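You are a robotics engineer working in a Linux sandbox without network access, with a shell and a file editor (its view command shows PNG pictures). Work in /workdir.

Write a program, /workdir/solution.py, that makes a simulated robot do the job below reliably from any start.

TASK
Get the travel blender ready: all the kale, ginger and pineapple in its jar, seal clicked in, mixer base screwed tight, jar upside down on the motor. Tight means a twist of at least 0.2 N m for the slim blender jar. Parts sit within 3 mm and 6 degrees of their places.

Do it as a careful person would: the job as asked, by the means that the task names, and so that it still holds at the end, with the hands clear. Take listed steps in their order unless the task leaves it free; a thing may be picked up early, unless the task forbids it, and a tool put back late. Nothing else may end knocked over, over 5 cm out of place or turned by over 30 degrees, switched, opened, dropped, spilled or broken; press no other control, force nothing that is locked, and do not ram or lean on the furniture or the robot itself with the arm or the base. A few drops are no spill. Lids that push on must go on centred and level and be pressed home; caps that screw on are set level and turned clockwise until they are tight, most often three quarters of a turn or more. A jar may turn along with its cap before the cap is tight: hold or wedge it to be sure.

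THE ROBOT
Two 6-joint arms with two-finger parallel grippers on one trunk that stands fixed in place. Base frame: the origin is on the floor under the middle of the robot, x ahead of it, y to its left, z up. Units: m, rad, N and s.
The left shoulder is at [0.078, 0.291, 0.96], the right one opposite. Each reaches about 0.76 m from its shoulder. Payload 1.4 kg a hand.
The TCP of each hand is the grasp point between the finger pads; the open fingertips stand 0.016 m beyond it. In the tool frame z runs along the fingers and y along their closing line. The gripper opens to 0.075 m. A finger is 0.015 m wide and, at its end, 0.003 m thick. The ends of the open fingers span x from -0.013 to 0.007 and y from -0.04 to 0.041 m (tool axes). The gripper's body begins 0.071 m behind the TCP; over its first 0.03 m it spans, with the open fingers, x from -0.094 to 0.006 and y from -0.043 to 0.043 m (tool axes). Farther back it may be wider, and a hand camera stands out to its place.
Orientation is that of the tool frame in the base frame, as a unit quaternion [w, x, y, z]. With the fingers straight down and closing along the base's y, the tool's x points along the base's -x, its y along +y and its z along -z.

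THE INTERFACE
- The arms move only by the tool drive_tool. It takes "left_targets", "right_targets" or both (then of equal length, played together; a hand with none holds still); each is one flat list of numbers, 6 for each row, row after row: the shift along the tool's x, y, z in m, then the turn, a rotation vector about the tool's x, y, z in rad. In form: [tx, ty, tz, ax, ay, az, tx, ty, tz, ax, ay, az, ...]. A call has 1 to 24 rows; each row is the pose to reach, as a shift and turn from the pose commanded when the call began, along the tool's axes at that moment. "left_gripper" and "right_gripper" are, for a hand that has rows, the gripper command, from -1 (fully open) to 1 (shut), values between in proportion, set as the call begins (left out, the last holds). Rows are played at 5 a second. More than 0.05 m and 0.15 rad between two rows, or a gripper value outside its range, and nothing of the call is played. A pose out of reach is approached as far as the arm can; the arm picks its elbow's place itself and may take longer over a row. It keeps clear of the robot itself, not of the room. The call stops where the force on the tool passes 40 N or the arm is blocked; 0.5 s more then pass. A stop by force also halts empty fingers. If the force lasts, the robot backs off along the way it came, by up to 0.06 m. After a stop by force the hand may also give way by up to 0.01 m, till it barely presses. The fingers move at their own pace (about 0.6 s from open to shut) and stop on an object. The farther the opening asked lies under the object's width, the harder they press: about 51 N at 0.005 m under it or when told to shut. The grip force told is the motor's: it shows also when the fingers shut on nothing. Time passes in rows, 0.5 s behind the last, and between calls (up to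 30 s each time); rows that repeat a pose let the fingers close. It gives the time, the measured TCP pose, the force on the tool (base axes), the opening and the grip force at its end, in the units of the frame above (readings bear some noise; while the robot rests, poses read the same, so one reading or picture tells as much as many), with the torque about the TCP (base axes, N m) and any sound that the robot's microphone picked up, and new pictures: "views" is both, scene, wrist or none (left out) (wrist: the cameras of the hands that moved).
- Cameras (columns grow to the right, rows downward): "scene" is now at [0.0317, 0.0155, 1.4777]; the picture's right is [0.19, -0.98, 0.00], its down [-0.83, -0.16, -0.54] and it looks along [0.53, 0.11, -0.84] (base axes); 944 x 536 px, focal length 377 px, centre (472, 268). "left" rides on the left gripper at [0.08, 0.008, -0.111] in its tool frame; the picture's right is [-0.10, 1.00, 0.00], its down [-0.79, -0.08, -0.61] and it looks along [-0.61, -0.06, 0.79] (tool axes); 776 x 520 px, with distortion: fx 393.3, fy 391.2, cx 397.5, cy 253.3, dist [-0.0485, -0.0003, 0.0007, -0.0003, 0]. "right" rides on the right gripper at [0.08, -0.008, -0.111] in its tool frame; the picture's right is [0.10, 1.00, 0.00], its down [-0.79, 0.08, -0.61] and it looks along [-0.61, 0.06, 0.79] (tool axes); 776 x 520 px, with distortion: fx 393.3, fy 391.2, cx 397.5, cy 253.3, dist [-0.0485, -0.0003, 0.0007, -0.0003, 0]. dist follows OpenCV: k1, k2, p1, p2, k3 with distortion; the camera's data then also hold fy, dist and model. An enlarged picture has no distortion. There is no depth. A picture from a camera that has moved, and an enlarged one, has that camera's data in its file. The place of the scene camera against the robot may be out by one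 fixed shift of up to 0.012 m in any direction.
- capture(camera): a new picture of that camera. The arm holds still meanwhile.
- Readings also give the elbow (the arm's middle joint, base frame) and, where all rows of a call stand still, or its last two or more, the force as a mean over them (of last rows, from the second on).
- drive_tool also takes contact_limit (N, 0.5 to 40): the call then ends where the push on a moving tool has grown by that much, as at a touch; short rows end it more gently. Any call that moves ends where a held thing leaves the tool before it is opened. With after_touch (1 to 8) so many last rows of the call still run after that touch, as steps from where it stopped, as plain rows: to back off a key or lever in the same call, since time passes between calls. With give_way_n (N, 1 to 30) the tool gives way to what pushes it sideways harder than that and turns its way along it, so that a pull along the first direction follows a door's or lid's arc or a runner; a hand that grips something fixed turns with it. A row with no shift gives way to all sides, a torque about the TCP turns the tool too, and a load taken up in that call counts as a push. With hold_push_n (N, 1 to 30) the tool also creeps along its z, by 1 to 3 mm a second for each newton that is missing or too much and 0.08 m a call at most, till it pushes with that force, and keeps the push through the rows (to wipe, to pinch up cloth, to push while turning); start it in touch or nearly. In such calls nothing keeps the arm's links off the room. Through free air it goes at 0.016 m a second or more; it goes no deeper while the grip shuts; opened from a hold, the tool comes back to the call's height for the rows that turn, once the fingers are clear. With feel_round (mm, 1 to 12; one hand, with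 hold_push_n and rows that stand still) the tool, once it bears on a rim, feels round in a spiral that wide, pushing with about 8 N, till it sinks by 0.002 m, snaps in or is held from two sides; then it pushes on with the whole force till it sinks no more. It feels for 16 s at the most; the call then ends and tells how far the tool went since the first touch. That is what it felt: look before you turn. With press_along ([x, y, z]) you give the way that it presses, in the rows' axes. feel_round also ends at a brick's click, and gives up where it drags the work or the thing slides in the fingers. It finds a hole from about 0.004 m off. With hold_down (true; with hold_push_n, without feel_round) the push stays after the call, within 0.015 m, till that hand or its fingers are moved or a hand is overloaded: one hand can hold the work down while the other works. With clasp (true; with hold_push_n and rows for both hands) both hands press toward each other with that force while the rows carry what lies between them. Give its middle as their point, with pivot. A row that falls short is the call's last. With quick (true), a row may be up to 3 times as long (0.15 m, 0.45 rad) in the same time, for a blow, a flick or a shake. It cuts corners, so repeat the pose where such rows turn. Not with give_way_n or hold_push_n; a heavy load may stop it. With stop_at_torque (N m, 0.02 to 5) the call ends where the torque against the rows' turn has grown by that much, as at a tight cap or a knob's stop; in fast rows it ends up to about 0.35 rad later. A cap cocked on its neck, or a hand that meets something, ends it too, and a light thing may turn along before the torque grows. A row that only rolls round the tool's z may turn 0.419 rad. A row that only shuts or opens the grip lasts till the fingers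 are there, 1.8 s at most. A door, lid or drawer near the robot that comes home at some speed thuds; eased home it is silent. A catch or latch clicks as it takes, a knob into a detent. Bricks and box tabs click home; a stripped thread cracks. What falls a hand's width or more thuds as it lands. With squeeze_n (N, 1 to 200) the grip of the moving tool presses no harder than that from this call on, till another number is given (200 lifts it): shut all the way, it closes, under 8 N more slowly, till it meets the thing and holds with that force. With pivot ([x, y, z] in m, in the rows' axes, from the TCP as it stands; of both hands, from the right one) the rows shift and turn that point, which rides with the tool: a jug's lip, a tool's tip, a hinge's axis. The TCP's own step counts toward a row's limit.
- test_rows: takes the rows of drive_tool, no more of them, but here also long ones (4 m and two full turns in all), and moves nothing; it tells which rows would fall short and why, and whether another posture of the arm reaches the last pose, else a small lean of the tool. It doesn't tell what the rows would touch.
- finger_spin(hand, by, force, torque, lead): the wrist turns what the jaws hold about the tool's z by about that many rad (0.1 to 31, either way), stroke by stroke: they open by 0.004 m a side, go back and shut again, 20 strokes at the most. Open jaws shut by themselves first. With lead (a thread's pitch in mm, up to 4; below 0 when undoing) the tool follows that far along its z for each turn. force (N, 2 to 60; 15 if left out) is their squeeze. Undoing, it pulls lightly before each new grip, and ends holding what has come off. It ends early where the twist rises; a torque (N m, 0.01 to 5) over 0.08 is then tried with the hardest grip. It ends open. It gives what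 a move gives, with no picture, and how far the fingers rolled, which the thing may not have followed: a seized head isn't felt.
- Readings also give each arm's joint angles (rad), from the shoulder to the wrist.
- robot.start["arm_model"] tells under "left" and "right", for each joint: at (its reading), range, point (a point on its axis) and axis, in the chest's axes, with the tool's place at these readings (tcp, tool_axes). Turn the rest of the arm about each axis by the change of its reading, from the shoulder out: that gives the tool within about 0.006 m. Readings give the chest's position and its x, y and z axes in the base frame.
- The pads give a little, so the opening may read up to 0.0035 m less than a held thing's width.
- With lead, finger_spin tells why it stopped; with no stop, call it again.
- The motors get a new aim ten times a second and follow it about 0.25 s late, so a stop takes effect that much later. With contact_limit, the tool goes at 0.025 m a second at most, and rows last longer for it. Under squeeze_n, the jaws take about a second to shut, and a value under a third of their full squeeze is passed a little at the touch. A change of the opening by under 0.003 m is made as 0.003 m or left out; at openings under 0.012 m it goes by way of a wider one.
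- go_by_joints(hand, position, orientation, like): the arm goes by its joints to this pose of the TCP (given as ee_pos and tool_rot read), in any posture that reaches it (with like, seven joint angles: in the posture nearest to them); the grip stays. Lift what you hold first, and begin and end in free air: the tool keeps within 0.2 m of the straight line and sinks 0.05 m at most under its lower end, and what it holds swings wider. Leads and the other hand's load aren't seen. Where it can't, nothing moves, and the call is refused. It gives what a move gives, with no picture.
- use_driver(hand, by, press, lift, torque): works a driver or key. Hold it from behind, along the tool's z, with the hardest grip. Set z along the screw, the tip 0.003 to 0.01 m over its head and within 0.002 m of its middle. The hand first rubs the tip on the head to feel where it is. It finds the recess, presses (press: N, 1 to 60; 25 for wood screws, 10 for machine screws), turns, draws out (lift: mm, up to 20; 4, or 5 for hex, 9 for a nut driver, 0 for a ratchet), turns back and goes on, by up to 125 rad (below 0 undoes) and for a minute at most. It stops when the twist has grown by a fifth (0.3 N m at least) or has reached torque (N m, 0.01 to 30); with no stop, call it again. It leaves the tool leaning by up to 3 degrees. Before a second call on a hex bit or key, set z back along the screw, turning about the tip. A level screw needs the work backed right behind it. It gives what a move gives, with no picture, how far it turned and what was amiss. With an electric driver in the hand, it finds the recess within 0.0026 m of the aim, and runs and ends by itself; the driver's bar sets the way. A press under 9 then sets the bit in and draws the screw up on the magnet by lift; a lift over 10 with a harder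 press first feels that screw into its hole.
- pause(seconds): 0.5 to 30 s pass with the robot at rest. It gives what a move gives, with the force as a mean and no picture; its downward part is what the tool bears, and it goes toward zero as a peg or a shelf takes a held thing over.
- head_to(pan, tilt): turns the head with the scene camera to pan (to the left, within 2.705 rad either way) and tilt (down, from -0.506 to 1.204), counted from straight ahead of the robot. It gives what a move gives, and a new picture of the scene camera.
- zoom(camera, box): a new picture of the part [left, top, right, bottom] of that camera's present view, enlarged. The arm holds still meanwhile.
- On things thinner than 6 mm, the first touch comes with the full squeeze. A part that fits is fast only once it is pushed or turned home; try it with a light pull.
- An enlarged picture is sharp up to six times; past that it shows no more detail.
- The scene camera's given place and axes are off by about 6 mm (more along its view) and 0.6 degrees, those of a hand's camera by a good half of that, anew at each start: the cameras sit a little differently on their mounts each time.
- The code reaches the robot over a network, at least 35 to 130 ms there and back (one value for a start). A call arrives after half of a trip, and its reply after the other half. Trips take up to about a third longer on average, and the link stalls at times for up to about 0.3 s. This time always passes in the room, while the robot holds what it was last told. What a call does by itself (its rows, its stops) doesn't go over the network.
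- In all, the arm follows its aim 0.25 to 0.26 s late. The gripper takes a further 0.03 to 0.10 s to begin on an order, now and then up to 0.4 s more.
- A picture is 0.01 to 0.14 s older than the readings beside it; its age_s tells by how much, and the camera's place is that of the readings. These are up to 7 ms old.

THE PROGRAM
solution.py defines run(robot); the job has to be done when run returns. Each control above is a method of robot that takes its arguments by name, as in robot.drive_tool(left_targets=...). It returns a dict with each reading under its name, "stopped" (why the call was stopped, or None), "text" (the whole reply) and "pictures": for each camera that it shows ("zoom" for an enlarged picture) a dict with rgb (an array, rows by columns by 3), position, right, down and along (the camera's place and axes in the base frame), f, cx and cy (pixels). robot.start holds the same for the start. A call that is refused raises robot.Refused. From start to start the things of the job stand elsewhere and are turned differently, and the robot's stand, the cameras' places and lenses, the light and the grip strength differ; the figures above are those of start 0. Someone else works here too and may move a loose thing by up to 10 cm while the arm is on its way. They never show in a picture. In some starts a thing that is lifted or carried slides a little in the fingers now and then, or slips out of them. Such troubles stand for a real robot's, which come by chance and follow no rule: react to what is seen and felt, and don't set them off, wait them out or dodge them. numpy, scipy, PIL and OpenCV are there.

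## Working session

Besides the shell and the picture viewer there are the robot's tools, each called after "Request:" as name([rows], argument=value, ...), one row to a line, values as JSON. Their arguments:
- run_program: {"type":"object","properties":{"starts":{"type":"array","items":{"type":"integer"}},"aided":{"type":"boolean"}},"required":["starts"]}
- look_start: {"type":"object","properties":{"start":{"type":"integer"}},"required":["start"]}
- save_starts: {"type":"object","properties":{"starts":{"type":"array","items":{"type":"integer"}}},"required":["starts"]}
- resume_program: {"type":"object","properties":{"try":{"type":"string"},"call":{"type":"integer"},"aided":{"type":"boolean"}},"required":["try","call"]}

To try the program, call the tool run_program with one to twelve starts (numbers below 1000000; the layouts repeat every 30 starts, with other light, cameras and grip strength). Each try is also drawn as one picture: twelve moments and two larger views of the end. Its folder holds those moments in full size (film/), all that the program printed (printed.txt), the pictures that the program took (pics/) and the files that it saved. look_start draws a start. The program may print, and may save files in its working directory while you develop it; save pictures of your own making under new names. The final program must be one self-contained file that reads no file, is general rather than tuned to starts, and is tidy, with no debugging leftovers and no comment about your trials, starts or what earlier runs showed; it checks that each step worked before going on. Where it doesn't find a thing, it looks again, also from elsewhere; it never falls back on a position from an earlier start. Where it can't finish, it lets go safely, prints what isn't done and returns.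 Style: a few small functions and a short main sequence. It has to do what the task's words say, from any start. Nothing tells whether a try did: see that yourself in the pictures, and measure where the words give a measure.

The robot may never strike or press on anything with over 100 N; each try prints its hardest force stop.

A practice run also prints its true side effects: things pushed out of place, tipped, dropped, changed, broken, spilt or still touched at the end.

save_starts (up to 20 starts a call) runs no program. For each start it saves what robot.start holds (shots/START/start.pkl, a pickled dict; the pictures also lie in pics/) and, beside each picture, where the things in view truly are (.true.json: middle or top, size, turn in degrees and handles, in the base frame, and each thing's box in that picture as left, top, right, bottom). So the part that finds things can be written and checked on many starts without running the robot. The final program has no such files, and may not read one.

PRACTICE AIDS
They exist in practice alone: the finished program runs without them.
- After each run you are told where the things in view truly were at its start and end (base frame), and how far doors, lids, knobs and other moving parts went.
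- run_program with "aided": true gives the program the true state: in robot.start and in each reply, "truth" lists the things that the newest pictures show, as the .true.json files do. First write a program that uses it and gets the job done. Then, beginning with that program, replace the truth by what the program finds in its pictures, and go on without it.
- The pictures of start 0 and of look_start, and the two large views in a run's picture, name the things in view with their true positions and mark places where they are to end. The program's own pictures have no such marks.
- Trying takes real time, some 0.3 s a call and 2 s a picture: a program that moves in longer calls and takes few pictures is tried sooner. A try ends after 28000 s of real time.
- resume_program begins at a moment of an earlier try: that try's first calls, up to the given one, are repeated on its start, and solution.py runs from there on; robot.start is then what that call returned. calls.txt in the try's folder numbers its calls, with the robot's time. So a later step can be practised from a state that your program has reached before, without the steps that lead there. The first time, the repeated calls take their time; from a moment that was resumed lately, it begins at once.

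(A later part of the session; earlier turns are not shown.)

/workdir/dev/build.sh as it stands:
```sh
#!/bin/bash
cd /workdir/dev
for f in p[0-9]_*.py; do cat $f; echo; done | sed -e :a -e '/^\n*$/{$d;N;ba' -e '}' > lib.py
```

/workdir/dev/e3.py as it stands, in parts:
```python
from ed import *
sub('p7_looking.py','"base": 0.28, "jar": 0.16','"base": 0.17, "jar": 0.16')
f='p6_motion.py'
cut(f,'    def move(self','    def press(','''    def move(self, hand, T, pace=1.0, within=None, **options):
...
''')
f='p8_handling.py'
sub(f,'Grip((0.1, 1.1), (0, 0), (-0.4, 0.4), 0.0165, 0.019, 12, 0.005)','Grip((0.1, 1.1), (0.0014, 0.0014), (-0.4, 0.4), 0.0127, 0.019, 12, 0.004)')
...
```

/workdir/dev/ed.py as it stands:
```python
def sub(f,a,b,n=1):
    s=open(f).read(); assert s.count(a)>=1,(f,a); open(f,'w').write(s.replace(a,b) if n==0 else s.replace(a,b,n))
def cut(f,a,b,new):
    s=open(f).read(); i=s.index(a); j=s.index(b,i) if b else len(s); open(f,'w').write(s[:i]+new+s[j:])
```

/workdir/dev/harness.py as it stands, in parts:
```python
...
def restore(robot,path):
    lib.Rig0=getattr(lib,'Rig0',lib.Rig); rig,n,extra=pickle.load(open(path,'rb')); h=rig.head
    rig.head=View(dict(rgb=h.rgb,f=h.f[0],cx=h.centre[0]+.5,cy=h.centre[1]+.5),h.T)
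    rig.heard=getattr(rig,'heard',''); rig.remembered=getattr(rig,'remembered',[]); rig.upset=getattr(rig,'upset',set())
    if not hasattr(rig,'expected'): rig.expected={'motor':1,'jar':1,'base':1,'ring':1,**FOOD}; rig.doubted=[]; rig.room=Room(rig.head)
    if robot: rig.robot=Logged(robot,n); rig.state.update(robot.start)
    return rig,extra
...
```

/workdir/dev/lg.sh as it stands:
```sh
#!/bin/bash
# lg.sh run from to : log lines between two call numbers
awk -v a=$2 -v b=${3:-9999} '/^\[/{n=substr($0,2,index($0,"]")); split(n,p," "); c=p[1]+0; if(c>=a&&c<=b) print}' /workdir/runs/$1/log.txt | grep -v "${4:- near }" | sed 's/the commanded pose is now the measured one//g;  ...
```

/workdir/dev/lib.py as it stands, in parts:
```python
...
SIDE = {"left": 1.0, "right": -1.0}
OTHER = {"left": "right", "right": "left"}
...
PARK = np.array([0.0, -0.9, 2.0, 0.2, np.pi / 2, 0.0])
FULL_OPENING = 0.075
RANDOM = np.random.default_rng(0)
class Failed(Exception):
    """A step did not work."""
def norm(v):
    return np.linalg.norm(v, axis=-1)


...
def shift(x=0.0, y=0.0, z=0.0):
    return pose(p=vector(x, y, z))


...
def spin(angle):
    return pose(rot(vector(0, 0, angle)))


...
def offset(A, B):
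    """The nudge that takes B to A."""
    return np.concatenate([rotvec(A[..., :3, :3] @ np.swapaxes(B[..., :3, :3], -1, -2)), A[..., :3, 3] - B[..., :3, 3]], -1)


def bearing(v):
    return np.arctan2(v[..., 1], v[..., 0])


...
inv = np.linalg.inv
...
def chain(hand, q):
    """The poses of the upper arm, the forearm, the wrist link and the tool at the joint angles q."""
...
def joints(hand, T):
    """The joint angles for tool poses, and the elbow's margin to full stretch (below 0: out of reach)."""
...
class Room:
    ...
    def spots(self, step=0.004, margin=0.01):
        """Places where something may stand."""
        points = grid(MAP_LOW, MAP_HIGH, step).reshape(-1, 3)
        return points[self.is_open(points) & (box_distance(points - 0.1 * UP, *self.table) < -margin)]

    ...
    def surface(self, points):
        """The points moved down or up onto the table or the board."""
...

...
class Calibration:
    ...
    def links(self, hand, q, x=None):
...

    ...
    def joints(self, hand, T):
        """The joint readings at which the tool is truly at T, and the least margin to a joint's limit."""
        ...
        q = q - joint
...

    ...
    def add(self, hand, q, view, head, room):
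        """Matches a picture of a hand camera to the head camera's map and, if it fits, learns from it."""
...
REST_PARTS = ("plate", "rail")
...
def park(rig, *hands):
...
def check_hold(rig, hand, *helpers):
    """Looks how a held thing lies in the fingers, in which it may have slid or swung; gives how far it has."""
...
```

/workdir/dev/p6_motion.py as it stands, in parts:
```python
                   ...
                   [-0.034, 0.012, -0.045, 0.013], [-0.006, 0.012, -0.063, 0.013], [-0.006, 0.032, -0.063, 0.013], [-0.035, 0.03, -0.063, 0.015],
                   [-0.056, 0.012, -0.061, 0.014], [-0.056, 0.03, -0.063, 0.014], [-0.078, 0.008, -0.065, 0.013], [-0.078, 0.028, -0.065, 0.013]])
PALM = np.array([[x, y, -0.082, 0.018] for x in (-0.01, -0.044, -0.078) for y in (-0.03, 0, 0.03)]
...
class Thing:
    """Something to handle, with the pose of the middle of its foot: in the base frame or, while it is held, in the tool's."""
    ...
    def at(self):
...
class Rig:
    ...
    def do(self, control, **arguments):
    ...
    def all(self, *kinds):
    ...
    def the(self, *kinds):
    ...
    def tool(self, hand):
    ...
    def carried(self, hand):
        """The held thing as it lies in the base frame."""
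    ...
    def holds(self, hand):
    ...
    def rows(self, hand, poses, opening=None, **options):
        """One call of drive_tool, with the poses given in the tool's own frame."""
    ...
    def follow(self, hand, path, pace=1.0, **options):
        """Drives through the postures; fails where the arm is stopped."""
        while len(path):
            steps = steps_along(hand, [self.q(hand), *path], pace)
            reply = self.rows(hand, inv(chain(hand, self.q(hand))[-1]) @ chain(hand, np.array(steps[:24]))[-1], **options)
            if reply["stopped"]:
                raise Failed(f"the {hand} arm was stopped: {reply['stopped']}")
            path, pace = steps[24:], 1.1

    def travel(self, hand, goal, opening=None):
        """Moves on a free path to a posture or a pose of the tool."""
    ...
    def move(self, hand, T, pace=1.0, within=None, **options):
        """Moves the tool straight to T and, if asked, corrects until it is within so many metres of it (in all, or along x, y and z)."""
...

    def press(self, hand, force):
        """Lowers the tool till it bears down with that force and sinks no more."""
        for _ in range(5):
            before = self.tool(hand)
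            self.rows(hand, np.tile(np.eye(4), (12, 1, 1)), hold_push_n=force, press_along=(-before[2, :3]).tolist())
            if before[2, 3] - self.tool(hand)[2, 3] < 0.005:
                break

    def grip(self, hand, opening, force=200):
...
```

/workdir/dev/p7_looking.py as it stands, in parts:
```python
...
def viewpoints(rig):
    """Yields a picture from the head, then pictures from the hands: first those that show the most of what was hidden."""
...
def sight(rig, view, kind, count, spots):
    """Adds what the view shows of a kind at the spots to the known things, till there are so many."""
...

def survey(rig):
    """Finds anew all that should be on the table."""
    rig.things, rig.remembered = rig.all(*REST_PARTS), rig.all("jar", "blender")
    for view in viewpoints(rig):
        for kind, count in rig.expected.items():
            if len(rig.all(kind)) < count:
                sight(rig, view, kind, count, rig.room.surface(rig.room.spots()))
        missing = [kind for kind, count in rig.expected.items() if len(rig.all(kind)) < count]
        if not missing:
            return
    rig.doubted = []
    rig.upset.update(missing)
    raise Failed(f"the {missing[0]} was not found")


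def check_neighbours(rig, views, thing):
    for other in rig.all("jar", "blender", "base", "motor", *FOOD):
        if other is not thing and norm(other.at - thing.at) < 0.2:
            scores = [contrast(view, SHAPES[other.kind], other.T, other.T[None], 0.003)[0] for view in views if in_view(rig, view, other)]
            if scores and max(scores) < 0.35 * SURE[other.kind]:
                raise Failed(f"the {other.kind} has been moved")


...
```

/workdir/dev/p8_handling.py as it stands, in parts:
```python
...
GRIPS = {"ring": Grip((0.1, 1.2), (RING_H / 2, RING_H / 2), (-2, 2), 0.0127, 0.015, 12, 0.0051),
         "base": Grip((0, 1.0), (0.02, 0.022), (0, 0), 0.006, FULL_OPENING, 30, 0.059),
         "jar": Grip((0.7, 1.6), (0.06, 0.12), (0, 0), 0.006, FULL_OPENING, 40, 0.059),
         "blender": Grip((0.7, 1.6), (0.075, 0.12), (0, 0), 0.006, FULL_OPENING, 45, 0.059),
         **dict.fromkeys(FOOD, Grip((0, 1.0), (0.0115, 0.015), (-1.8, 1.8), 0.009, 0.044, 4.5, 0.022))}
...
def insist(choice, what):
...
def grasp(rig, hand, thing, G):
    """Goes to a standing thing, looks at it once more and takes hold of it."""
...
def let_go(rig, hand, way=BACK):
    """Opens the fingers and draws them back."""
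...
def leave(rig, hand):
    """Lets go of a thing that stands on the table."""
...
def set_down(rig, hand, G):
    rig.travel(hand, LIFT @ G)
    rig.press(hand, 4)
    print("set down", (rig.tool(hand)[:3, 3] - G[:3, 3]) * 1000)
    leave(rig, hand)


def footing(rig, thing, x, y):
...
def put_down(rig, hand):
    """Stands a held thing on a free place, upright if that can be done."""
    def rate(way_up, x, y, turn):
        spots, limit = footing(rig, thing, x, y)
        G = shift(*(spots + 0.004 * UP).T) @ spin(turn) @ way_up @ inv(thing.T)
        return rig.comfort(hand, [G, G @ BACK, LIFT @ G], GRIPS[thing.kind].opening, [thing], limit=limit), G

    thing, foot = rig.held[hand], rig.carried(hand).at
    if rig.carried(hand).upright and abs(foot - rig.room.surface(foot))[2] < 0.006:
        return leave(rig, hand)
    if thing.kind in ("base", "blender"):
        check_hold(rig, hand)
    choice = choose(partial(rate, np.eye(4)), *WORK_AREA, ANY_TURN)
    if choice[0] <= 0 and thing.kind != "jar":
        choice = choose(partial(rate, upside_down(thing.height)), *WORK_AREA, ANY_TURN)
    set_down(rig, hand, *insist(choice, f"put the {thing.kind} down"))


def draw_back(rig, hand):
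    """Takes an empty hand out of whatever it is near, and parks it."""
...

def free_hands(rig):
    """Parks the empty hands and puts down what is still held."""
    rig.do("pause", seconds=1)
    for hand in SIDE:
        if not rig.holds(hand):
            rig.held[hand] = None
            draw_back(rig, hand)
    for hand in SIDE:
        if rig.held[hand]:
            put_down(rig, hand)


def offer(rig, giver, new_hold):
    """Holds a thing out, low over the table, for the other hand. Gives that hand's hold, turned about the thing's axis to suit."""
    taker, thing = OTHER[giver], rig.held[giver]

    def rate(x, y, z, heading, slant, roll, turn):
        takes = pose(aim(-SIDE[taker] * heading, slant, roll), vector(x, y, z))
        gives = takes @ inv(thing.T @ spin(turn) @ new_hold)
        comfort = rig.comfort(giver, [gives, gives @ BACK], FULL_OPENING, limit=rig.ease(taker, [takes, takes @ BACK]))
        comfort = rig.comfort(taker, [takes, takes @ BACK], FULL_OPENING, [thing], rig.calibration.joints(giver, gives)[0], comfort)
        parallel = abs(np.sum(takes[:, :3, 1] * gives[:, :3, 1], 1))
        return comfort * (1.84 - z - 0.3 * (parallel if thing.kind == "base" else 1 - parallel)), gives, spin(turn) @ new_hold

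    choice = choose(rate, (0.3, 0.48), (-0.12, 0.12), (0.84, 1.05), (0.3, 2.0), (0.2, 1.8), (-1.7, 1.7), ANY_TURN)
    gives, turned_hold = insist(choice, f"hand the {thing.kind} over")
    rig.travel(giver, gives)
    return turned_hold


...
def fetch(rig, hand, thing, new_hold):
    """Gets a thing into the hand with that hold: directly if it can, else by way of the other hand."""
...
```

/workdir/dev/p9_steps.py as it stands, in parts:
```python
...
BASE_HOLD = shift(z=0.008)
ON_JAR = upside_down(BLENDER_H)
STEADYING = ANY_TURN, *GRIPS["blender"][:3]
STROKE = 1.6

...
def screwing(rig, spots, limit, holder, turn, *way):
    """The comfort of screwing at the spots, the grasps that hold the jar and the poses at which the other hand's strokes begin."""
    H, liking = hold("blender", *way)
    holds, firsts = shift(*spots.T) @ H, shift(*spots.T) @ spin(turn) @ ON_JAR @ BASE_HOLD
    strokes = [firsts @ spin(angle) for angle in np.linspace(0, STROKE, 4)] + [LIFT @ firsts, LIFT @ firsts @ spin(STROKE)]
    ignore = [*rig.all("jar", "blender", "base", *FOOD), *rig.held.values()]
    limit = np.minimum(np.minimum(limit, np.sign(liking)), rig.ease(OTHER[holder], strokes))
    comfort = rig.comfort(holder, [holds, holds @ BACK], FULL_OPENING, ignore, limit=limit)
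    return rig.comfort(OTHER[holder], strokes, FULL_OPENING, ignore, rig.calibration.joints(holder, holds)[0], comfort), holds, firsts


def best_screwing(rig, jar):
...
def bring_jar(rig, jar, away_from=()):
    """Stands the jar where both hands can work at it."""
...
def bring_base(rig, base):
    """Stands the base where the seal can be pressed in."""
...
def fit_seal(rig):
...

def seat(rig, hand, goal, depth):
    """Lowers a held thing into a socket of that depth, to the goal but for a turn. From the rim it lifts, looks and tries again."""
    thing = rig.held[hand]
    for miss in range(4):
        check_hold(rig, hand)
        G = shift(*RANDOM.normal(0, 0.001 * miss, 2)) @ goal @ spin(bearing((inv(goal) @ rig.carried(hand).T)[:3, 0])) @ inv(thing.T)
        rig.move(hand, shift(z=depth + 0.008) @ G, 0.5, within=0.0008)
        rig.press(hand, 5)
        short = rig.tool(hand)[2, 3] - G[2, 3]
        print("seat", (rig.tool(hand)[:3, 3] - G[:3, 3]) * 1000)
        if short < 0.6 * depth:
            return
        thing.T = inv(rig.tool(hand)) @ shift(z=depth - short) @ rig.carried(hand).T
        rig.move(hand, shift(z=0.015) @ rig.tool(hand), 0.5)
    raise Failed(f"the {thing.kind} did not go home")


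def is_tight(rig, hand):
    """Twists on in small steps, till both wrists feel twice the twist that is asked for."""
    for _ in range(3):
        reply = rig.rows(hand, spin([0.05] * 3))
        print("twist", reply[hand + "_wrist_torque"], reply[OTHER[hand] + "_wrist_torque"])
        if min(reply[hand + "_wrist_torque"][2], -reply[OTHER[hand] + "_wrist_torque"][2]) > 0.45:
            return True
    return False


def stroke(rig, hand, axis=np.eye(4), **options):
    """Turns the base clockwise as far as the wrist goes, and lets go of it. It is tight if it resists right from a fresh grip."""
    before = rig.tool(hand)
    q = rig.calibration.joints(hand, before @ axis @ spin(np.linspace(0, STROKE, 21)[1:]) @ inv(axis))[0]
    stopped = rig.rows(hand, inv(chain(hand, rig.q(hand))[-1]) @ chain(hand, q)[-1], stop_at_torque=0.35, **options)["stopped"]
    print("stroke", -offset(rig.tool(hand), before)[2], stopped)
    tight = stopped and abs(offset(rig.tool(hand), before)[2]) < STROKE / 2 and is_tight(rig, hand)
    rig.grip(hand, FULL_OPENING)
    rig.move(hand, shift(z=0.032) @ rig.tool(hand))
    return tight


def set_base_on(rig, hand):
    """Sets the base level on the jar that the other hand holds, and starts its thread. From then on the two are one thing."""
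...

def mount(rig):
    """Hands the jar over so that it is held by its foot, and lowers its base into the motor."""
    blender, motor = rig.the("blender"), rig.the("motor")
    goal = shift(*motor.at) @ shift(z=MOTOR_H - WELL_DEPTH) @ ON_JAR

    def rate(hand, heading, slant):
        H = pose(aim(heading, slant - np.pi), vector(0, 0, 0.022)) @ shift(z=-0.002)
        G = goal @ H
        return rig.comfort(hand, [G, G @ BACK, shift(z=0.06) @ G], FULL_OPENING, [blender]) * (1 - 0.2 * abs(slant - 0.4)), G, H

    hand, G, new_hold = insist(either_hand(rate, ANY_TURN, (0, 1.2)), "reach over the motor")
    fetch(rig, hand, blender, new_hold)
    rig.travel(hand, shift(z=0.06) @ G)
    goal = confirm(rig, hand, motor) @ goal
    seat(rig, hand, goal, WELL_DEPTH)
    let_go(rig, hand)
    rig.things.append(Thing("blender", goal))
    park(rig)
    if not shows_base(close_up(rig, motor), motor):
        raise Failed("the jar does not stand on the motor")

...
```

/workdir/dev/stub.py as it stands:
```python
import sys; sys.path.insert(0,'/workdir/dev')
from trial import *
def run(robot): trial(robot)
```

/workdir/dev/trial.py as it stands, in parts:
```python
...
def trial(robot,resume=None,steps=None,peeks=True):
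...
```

```bash
cd /workdir/dev; mkdir -p bak5 && cp p*.py bak5/; cat > e1.py <<'E'
from ed import *
sub('p6_motion.py','''[-0.056, 0.012, -0.061, 0.014], [-0.056, 0.03, -0.063, 0.014], [-0.078, 0.008, -0.065, 0.013], [-0.078, 0.028, -0.065, 0.013]])''',
'''[-0.056, 0.012, -0.061, 0.014], [-0.056, 0.03, -0.063, 0.014], [-0.08, 0.008, -0.065, 0.015], [-0.08, 0.028, -0.065, 0.015],
                   [-0.032, 0.022, -0.044, 0.013], [-0.052, 0.016, -0.047, 0.013]])''')
sub('p6_motion.py','''        """Drives through the postures; fails where the arm is stopped."""
        while len(path):''','''        """Drives through the postures; fails where the arm is stopped or falls short."""
        while len(path):''')
sub('p6_motion.py','''            path, pace = steps[24:], 1.1
''','''            if norm((self.tool(hand) - self.calibration.links(hand, steps[:24][-1])[-1])[:3, 3]) > 0.035:
                raise Failed(f"the {hand} arm fell short")
            path, pace = steps[24:], 1.1
''')
sub('p6_motion.py','''    def press(self, hand, force):''','''    def press(self, hand, force, **options):''')
sub('p6_motion.py','''press_along=(-before[2, :3]).tolist())
            if before[2, 3] - self.tool(hand)[2, 3] < 0.005:''','''press_along=(-before[2, :3]).tolist(), **options)
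            if options or before[2, 3] - self.tool(hand)[2, 3] < 0.005:''')
sub('p8_handling.py','''    print("set down", (rig.tool(hand)[:3, 3] - G[:3, 3]) * 1000)
''','''    print("set down", (rig.tool(hand)[:3, 3] - G[:3, 3]) * 1000)
    if rig.tool(hand)[2, 3] - G[2, 3] > 0.025:
        raise Failed(f"the {rig.held[hand].kind} did not reach the table")
''')
sub('p8_handling.py','''    thing, foot = rig.held[hand], rig.carried(hand).at
    if rig.carried(hand).upright and abs(foot - rig.room.surface(foot))[2] < 0.006:
        return leave(rig, hand)
''','''    thing = rig.held[hand]
''')
cut('p8_handling.py','def free_hands','def offer','''def free_hands(rig):
    """Lets go of what stands on the table and parks the empty hands; then puts down what is still held."""
    rig.do("pause", seconds=1)
    for hand in SIDE:
        if not rig.holds(hand):
            rig.held[hand] = None
        elif rig.carried(hand).upright and abs(rig.carried(hand).at - rig.room.surface(rig.carried(hand).at))[2] < 0.006:
            leave(rig, hand)
    for hand in sorted(SIDE, key=lambda hand: (rig.holds(hand), -rig.tool(hand)[2, 3])):
        if rig.holds(hand):
            put_down(rig, hand)
        draw_back(rig, hand)


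''')
cut('p9_steps.py','def seat','def mount','''def seat(rig, hand, goal, depth):
    """Lowers a held thing into a socket of that depth, to the goal but for a turn. On the rim it feels round, then lifts and looks again."""
    thing = rig.held[hand]
    for miss in range(4):
        check_hold(rig, hand)
        G = shift(*RANDOM.normal(0, 0.001 * miss, 2)) @ goal @ spin(bearing((inv(goal) @ rig.carried(hand).T)[:3, 0])) @ inv(thing.T)
        rig.move(hand, shift(z=depth + 0.008) @ G, 0.5, within=0.0008)
        for options in ({}, {"feel_round": 7}):
            rig.press(hand, 6, **options)
            short = rig.tool(hand)[2, 3] - G[2, 3]
            print("seat", (rig.tool(hand)[:3, 3] - G[:3, 3]) * 1000)
            if short < 0.6 * depth:
                return
        thing.T = inv(rig.tool(hand)) @ shift(z=depth - short) @ rig.carried(hand).T
        rig.move(hand, shift(z=0.015) @ rig.tool(hand), 0.5)
    raise Failed(f"the {thing.kind} did not go home")


def set_base_on(rig, hand):
    """Sets the base level on the neck of the jar that the other hand holds. From then on the two are one thing."""
    seat(rig, hand, shift(*rig.carried(OTHER[hand]).at) @ ON_JAR, 0.0135)
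    let_go(rig, hand, shift(z=-0.032))
    rig.held[OTHER[hand]] = Thing("blender", rig.held[OTHER[hand]].T)
    rig.expected = {"motor": 1, "blender": 1}
    rig.upset.add("blender")


def is_tight(rig, hand):
    """Twists on in small steps, till both wrists feel twice the twist that is asked for. That must come from the base alone."""
    for _ in range(3):
        reply = rig.rows(hand, spin([0.05] * 3))
        print("twist", reply[hand + "_wrist_torque"], reply[OTHER[hand] + "_wrist_torque"])
        if min(reply[hand + "_wrist_torque"][2], -reply[OTHER[hand] + "_wrist_torque"][2]) > 0.45:
            rig.grip(hand, 0.068)
            if rig.rows(hand, spin([0.08, 0.16, 0.24]), stop_at_torque=0.3)["stopped"]:
                raise Failed("something is in the way of the turning hand")
            return True
    return False


def stroke(rig, hand, G):
    """Grips the base at G and turns it clockwise as far as the wrist goes. It is tight if it resists right from that fresh grip."""
    rig.move(hand, shift(z=0.03) @ G, within=0.002)
    rig.move(hand, G, 0.6, within=0.0015)
    if abs(rig.grip(hand, 0, GRIPS["base"].squeeze) - GRIPS["base"].width) > 0.003:
        raise Failed("the base is not on the jar")
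    before = rig.tool(hand)
    q = rig.calibration.joints(hand, before @ spin(np.linspace(0, STROKE, 21)[1:]))[0]
    stopped = rig.rows(hand, inv(chain(hand, rig.q(hand))[-1]) @ chain(hand, q)[-1], stop_at_torque=0.35, hold_push_n=3)["stopped"]
    print("stroke", -offset(rig.tool(hand), before)[2], stopped)
    tight = stopped and abs(offset(rig.tool(hand), before)[2]) < STROKE / 2 and is_tight(rig, hand)
    rig.grip(hand, FULL_OPENING)
    rig.move(hand, shift(z=0.032) @ rig.tool(hand))
    return tight


def screw_base(rig):
    """One hand holds the jar on the table while the other turns the base, stroke by stroke."""
    if best_screwing(rig, rig.the("jar", "blender"))[0] < 0.2:
        bring_jar(rig, rig.the("jar", "blender"))
    for base in rig.all("base"):
        if base.lies:
            bring_base(rig, base)
    jar = rig.the("jar", "blender")
    spot, (holder, steady, first) = jar.at, insist(best_screwing(rig, jar), "screw the base on")
    turner = OTHER[holder]
    if rig.all("base"):
        fetch(rig, turner, rig.the("base"), BASE_HOLD)
    grasp(rig, holder, jar, steady)
    rig.travel(turner, shift(*(rig.carried(holder).at - spot)[:2], 0.045) @ first, None if rig.held[turner] else FULL_OPENING)
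    if rig.held[turner]:
        set_base_on(rig, turner)
    for _ in range(10):
        if stroke(rig, turner, shift(*(rig.carried(holder).at - spot)[:2]) @ first):
            park(rig, turner)
            return leave(rig, holder)
    raise Failed("the base did not come tight")


''')
sub('p9_steps.py','''spin(turn) @ ON_JAR @ BASE_HOLD''','''spin(turn) @ shift(z=THREAD) @ ON_JAR @ BASE_HOLD''')
sub('p9_steps.py','''STROKE = 1.6''','''STROKE, THREAD = 1.6, 0.005''')
E
PYTHONPATH=. python3 e1.py && ./build.sh; cat > q4.py <<'E'
from harness import *
import glob,gc
for f in sorted(glob.glob('../runs/058_*/fit_seal.pkl')+glob.glob('../runs/060_*/fit_seal.pkl')):
    rig,_=restore(None,f); jar=rig.the('jar')
    for h in SIDE: rig.state[h+'_joint angles']=np.insert(PARK,2,0)
    out=[]
    for k in range(2):
        s,holder,H,first=best_screwing(rig,jar); out.append('%.2f %s h %.3f zz %.2f'%(s,holder,H[2,3]-jar.at[2],H[2,2]))
    print(f[8:20],jar.at.round(2),out); del rig; gc.collect()
E
PYTHONPATH=.:$PYTHONPATH python3 q4.py
```

```text
058_start300 [0.3  0.22 0.75] ['0.85 right h 0.101 zz -0.06', '0.87 right h 0.102 zz -0.05']
058_start301 [0.32 0.23 0.75] ['0.94 right h 0.104 zz -0.04', '0.91 right h 0.108 zz -0.02']
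058_start302 [0.32 0.22 0.75] ['0.71 right h 0.099 zz -0.05', '0.77 right h 0.103 zz -0.03']
058_start303 [0.39 0.24 0.75] ['0.74 right h 0.102 zz -0.04', '0.75 right h 0.094 zz -0.11']
058_start304 [0.31 0.15 0.75] ['0.85 right h 0.098 zz -0.08', '0.79 right h 0.094 zz -0.11']
058_start306 [0.29 0.16 0.75] ['0.69 right h 0.098 zz -0.06', '0.62 right h 0.095 zz -0.07']
058_start307 [0.32 0.26 0.75] ['0.95 right h 0.087 zz -0.18', '0.85 right h 0.082 zz -0.20']
058_start308 [0.4  0.1  0.74] ['0.48 right h 0.091 zz -0.19', '0.43 right h 0.089 zz -0.19']
058_start314 [0.26 0.31 0.75] ['1.00 right h 0.084 zz -0.21', '1.00 right h 0.093 zz -0.14']
060_start309 [0.38 0.24 0.75] ['0.93 right h 0.087 zz -0.19', '0.73 right h 0.106 zz -0.01']
060_start310 [0.3  0.21 0.75] ['0.82 right h 0.093 zz -0.10', '0.91 right h 0.101 zz -0.05']
060_start311 [0.36 0.14 0.75] ['0.60 right h 0.087 zz -0.13', '0.56 right h 0.098 zz -0.14']
060_start312 [0.33 0.11 0.75] ['0.68 right h 0.105 zz -0.03', '0.55 right h 0.099 zz -0.06']
060_start313 [0.3  0.14 0.74] ['0.53 right h 0.104 zz -0.07', '0.39 right h 0.101 zz -0.07']
060_start315 [0.41 0.11 0.74] ['0.39 right h 0.087 zz -0.22', '0.42 right h 0.087 zz -0.22']
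060_start332 [0.33 0.23 0.75] ['0.64 right h 0.100 zz -0.05', '0.69 right h 0.101 zz -0.05']
060_start335 [0.41 0.18 0.75] ['0.56 right h 0.106 zz 0.00', '0.59 right h 0.104 zz -0.02']
060_start336 [0.25 0.18 0.75] ['0.70 right h 0.099 zz -0.06', '0.62 right h 0.101 zz -0.04']
060_start338 [0.36 0.15 0.75] ['0.72 right h 0.080 zz -0.21', '0.87 right h 0.086 zz -0.19']
```

```bash
cd /workdir/dev; cat > e2.py <<'E'
from ed import *
cut('p7_looking.py','def survey','def check_neighbours','''def missing(rig):
    """The kinds that should be on the table and have not been found. The blender is the jar with the base on it."""
    instead = {"jar": ["blender"], "base": ["blender"], "blender": ["jar"]}
    return [kind for kind, count in rig.expected.items() if len(rig.all(kind, *instead.get(kind, []))) < count]


def survey(rig):
    """Finds anew all that should be on the table."""
    rig.things, rig.remembered = rig.all(*REST_PARTS), rig.all("jar", "blender")
    for view in viewpoints(rig):
        for kind, count in rig.expected.items():
            if kind in missing(rig):
                sight(rig, view, kind, count, rig.room.surface(rig.room.spots()))
        if not missing(rig):
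            return
    rig.doubted = []
    rig.upset.update(missing(rig))
    raise Failed(f"the {missing(rig)[0]} was not found")


''')
sub('p9_steps.py','''    seat(rig, hand, shift(*rig.carried(OTHER[hand]).at) @ ON_JAR, 0.0135)
''','''    rig.expected = dict.fromkeys(("motor", "blender", "jar", "base"), 1)
    seat(rig, hand, shift(*rig.carried(OTHER[hand]).at) @ ON_JAR, 0.0135)
''')
sub('p9_steps.py','''    rig.expected = {"motor": 1, "blender": 1}
    rig.upset.add("blender")
''','')
sub('p9_steps.py','''            park(rig, turner)
            return leave(rig, holder)''','''            rig.expected = {"motor": 1, "blender": 1}
            park(rig, turner)
            return leave(rig, holder)''')
E
PYTHONPATH=. python3 e2.py && ./build.sh; cat > ../solution.py <<'E'
import sys; sys.path.insert(0,'/workdir/dev')
from trial import *
def run(robot): trial(robot,'/workdir/runs/060_start335/fit_seal.pkl',['screw_base','mount'],peeks=False)
E
```

```text
(no output)
```

Request:
resume_program(try="060_start335", call=310, aided=true)

```text
start 335: the program ran to its end; ended at 690 s after 140 calls; force stops 0; side effects: none; picture: runs/066_start335/film.png
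truly, at the start (base frame, m): small mixer base middle [0.55, -0.031, 0.758], turned -137.0 degrees; pineapple cube middle [0.269, 0.375, 0.752], turned 65.0 degrees; pineapple cube middle [0.319, 0.184, 0.764], turned -54.0 degrees; pineapple cube middle [0.457, 0.048, 0.752], turned 149.0 degrees; ginger nub middle [0.472, -0.05, 0.751], turned -136.0 degrees; kale wad middle [0.482, 0.284, 0.752], turned -81.0 degrees; kale wad middle [0.438, 0.33, 0.752], turned 24.0 degrees; kale wad middle [0.291, 0.1, 0.752], turned -99.0 degrees; seal ring middle [0.569, -0.161, 0.757], turned -24.0 degrees; slim blender jar middle [0.65, -0.015, 0.817], turned 130.0 degrees; small chopping board middle [0.348, 0.212, 0.746], turned -47.0 degrees; travel blender motor middle [0.548, 0.138, 0.791], turned -45.0 degrees; ginger shot pack middle [0.244, 0.477, 0.758], turned 43.0 degrees; drying rest middle [0.569, -0.161, 0.747], turned -24.0 degrees
truly, at the end (base frame, m): small mixer base middle [0.548, 0.137, 0.84], turned 47.0 degrees; pineapple cube middle [0.554, 0.145, 0.938], turned 65.0 degrees; pineapple cube middle [0.535, 0.138, 0.916], turned 3.0 degrees; pineapple cube middle [0.549, 0.147, 0.869], turned -178.0 degrees; ginger nub middle [0.561, 0.132, 0.858], turned -86.0 degrees; kale wad middle [0.562, 0.141, 0.893], turned 14.0 degrees; kale wad middle [0.533, 0.137, 0.892], turned 79.0 degrees; kale wad middle [0.559, 0.13, 0.914], turned -100.0 degrees; seal ring middle [0.548, 0.137, 0.842], turned -147.0 degrees; slim blender jar middle [0.548, 0.137, 0.922], turned -118.0 degrees
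truly, parts that move: green mailer right inner wall turns from 90 (shut) to 0 (open) degrees: 0 at the start, 0 to 0 on the way, 0 at the end; green mailer right wall top turns from 90 (shut) to 0 (open) degrees: 0 at the start, 0 to 0 on the way, 0 at the end
cpu 41 rss 293 MB
```

```bash
cd /workdir/dev; W=150 ./lg.sh 066_start335 350 999 ' fit [0-9]\| near \|hold'
```

```text
[353 513s] closed jar [ 0.1 0.3 -0.6] [ 0. -0.2 -0.9] 0.0581 tilt 0.00
[354 518s] seat left T[0.411 0.184 0.926] z[ 0. -0. -1.] 
[360 528s] seat [ 0.257 -0.437 4.467]
[366 539s] stroke 1.5870097498280842 None
[372 552s] stroke 1.5910434463939036 None
[379 567s] stroke 1.5870341018352512 None
[385 583s] stroke 1.5310270753523623 
[393 594s] stroke 0.0060542561968338566 
[394 595s] twist [0.01, -0.09, 0.29] [-0.11, 0.11, -0.26]
[395 596s] twist [0.05, -0.03, 0.62] [-0.15, 0.04, -0.57]
[400 605s] leave right 
[402 608s] CHECKPOINT screw_base call 402
[402 608s] free_hands 
[404 614s] survey 
[409 614s] fit blender 0.65 moved [ 0. 0. 0. 4. -0.9 0. ] err [ 3. 1. -1.]
[409 614s] things plate@[ 0.562 -0.158 0.74 ] rail@[ 0.573 -0.162 0.74 ] rail@[ 0.551 -0.153 0.74 ] motor@[0.542 0.14 0.74 ] blender@[0.419 0.182 0.75
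[409 614s] mount 
[409 614s] plan reach over the motor 0.96
[409 614s] fetch left blender@[0.419 0.182 0.75 ] T[-0.001 -0.001 0.02 ] z[0.48 0.27 0.83] 
[409 614s] plan take the blender 1.00
[409 614s] take right blender@[0.419 0.182 0.75 ] T[0.416 0.178 0.873] z[ 0.19 0.63 -0.75] 
[409 614s] grasp right blender@[0.419 0.182 0.75 ] T[0.416 0.178 0.873] z[ 0.19 0.63 -0.75] 
[412 623s] fit blender 0.39 moved [ 0. 0. 0. -0.7 2.6 0. ] err [ 3. 3. -1.]
[412 623s] close_on right blender@[0.418 0.184 0.75 ] T[0.416 0.18 0.873] z[ 0.19 0.63 -0.75] 
[417 631s] closed blender [-0.2 -0.1 -0.2] [-0.4 -0.4 0.2] 0.0592 tilt 0.00
[418 632s] hand_over right T[-0.001 -0.001 0.02 ] z[0.48 0.27 0.83] 
[418 632s] offer right T[-0.001 -0.001 0.02 ] z[0.48 0.27 0.83] 
[418 632s] plan hand the blender over 0.93
[426 650s] close_on left blender@[ 0.411 -0.018 0.892] T[ 0.414 -0.038 0.889] z[ 0.7 -0.67 -0.24] 
[431 655s] closed blender [-0. 0.1 0.1] [-0.3 -0.2 1.2] 0.0592 tilt 0.00
[437 667s] fit motor 0.32 moved [ 0. 0. 0. -0. -0.1 0. ] err [ 1. -0. 1.]
[437 667s] seat left T[0.542 0.14 0.999] z[ 0. -0. -1.] 
[446 683s] seat [ 4.97 -2.588 -3.785]
[450 689s] band 0.8372745
[450 689s] CHECKPOINT mount call 450
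[450 689s] cpu 41 rss 293 MB
```

```bash
cd /workdir/dev; cp stub.py ../solution.py
```

```text
(no output)
```

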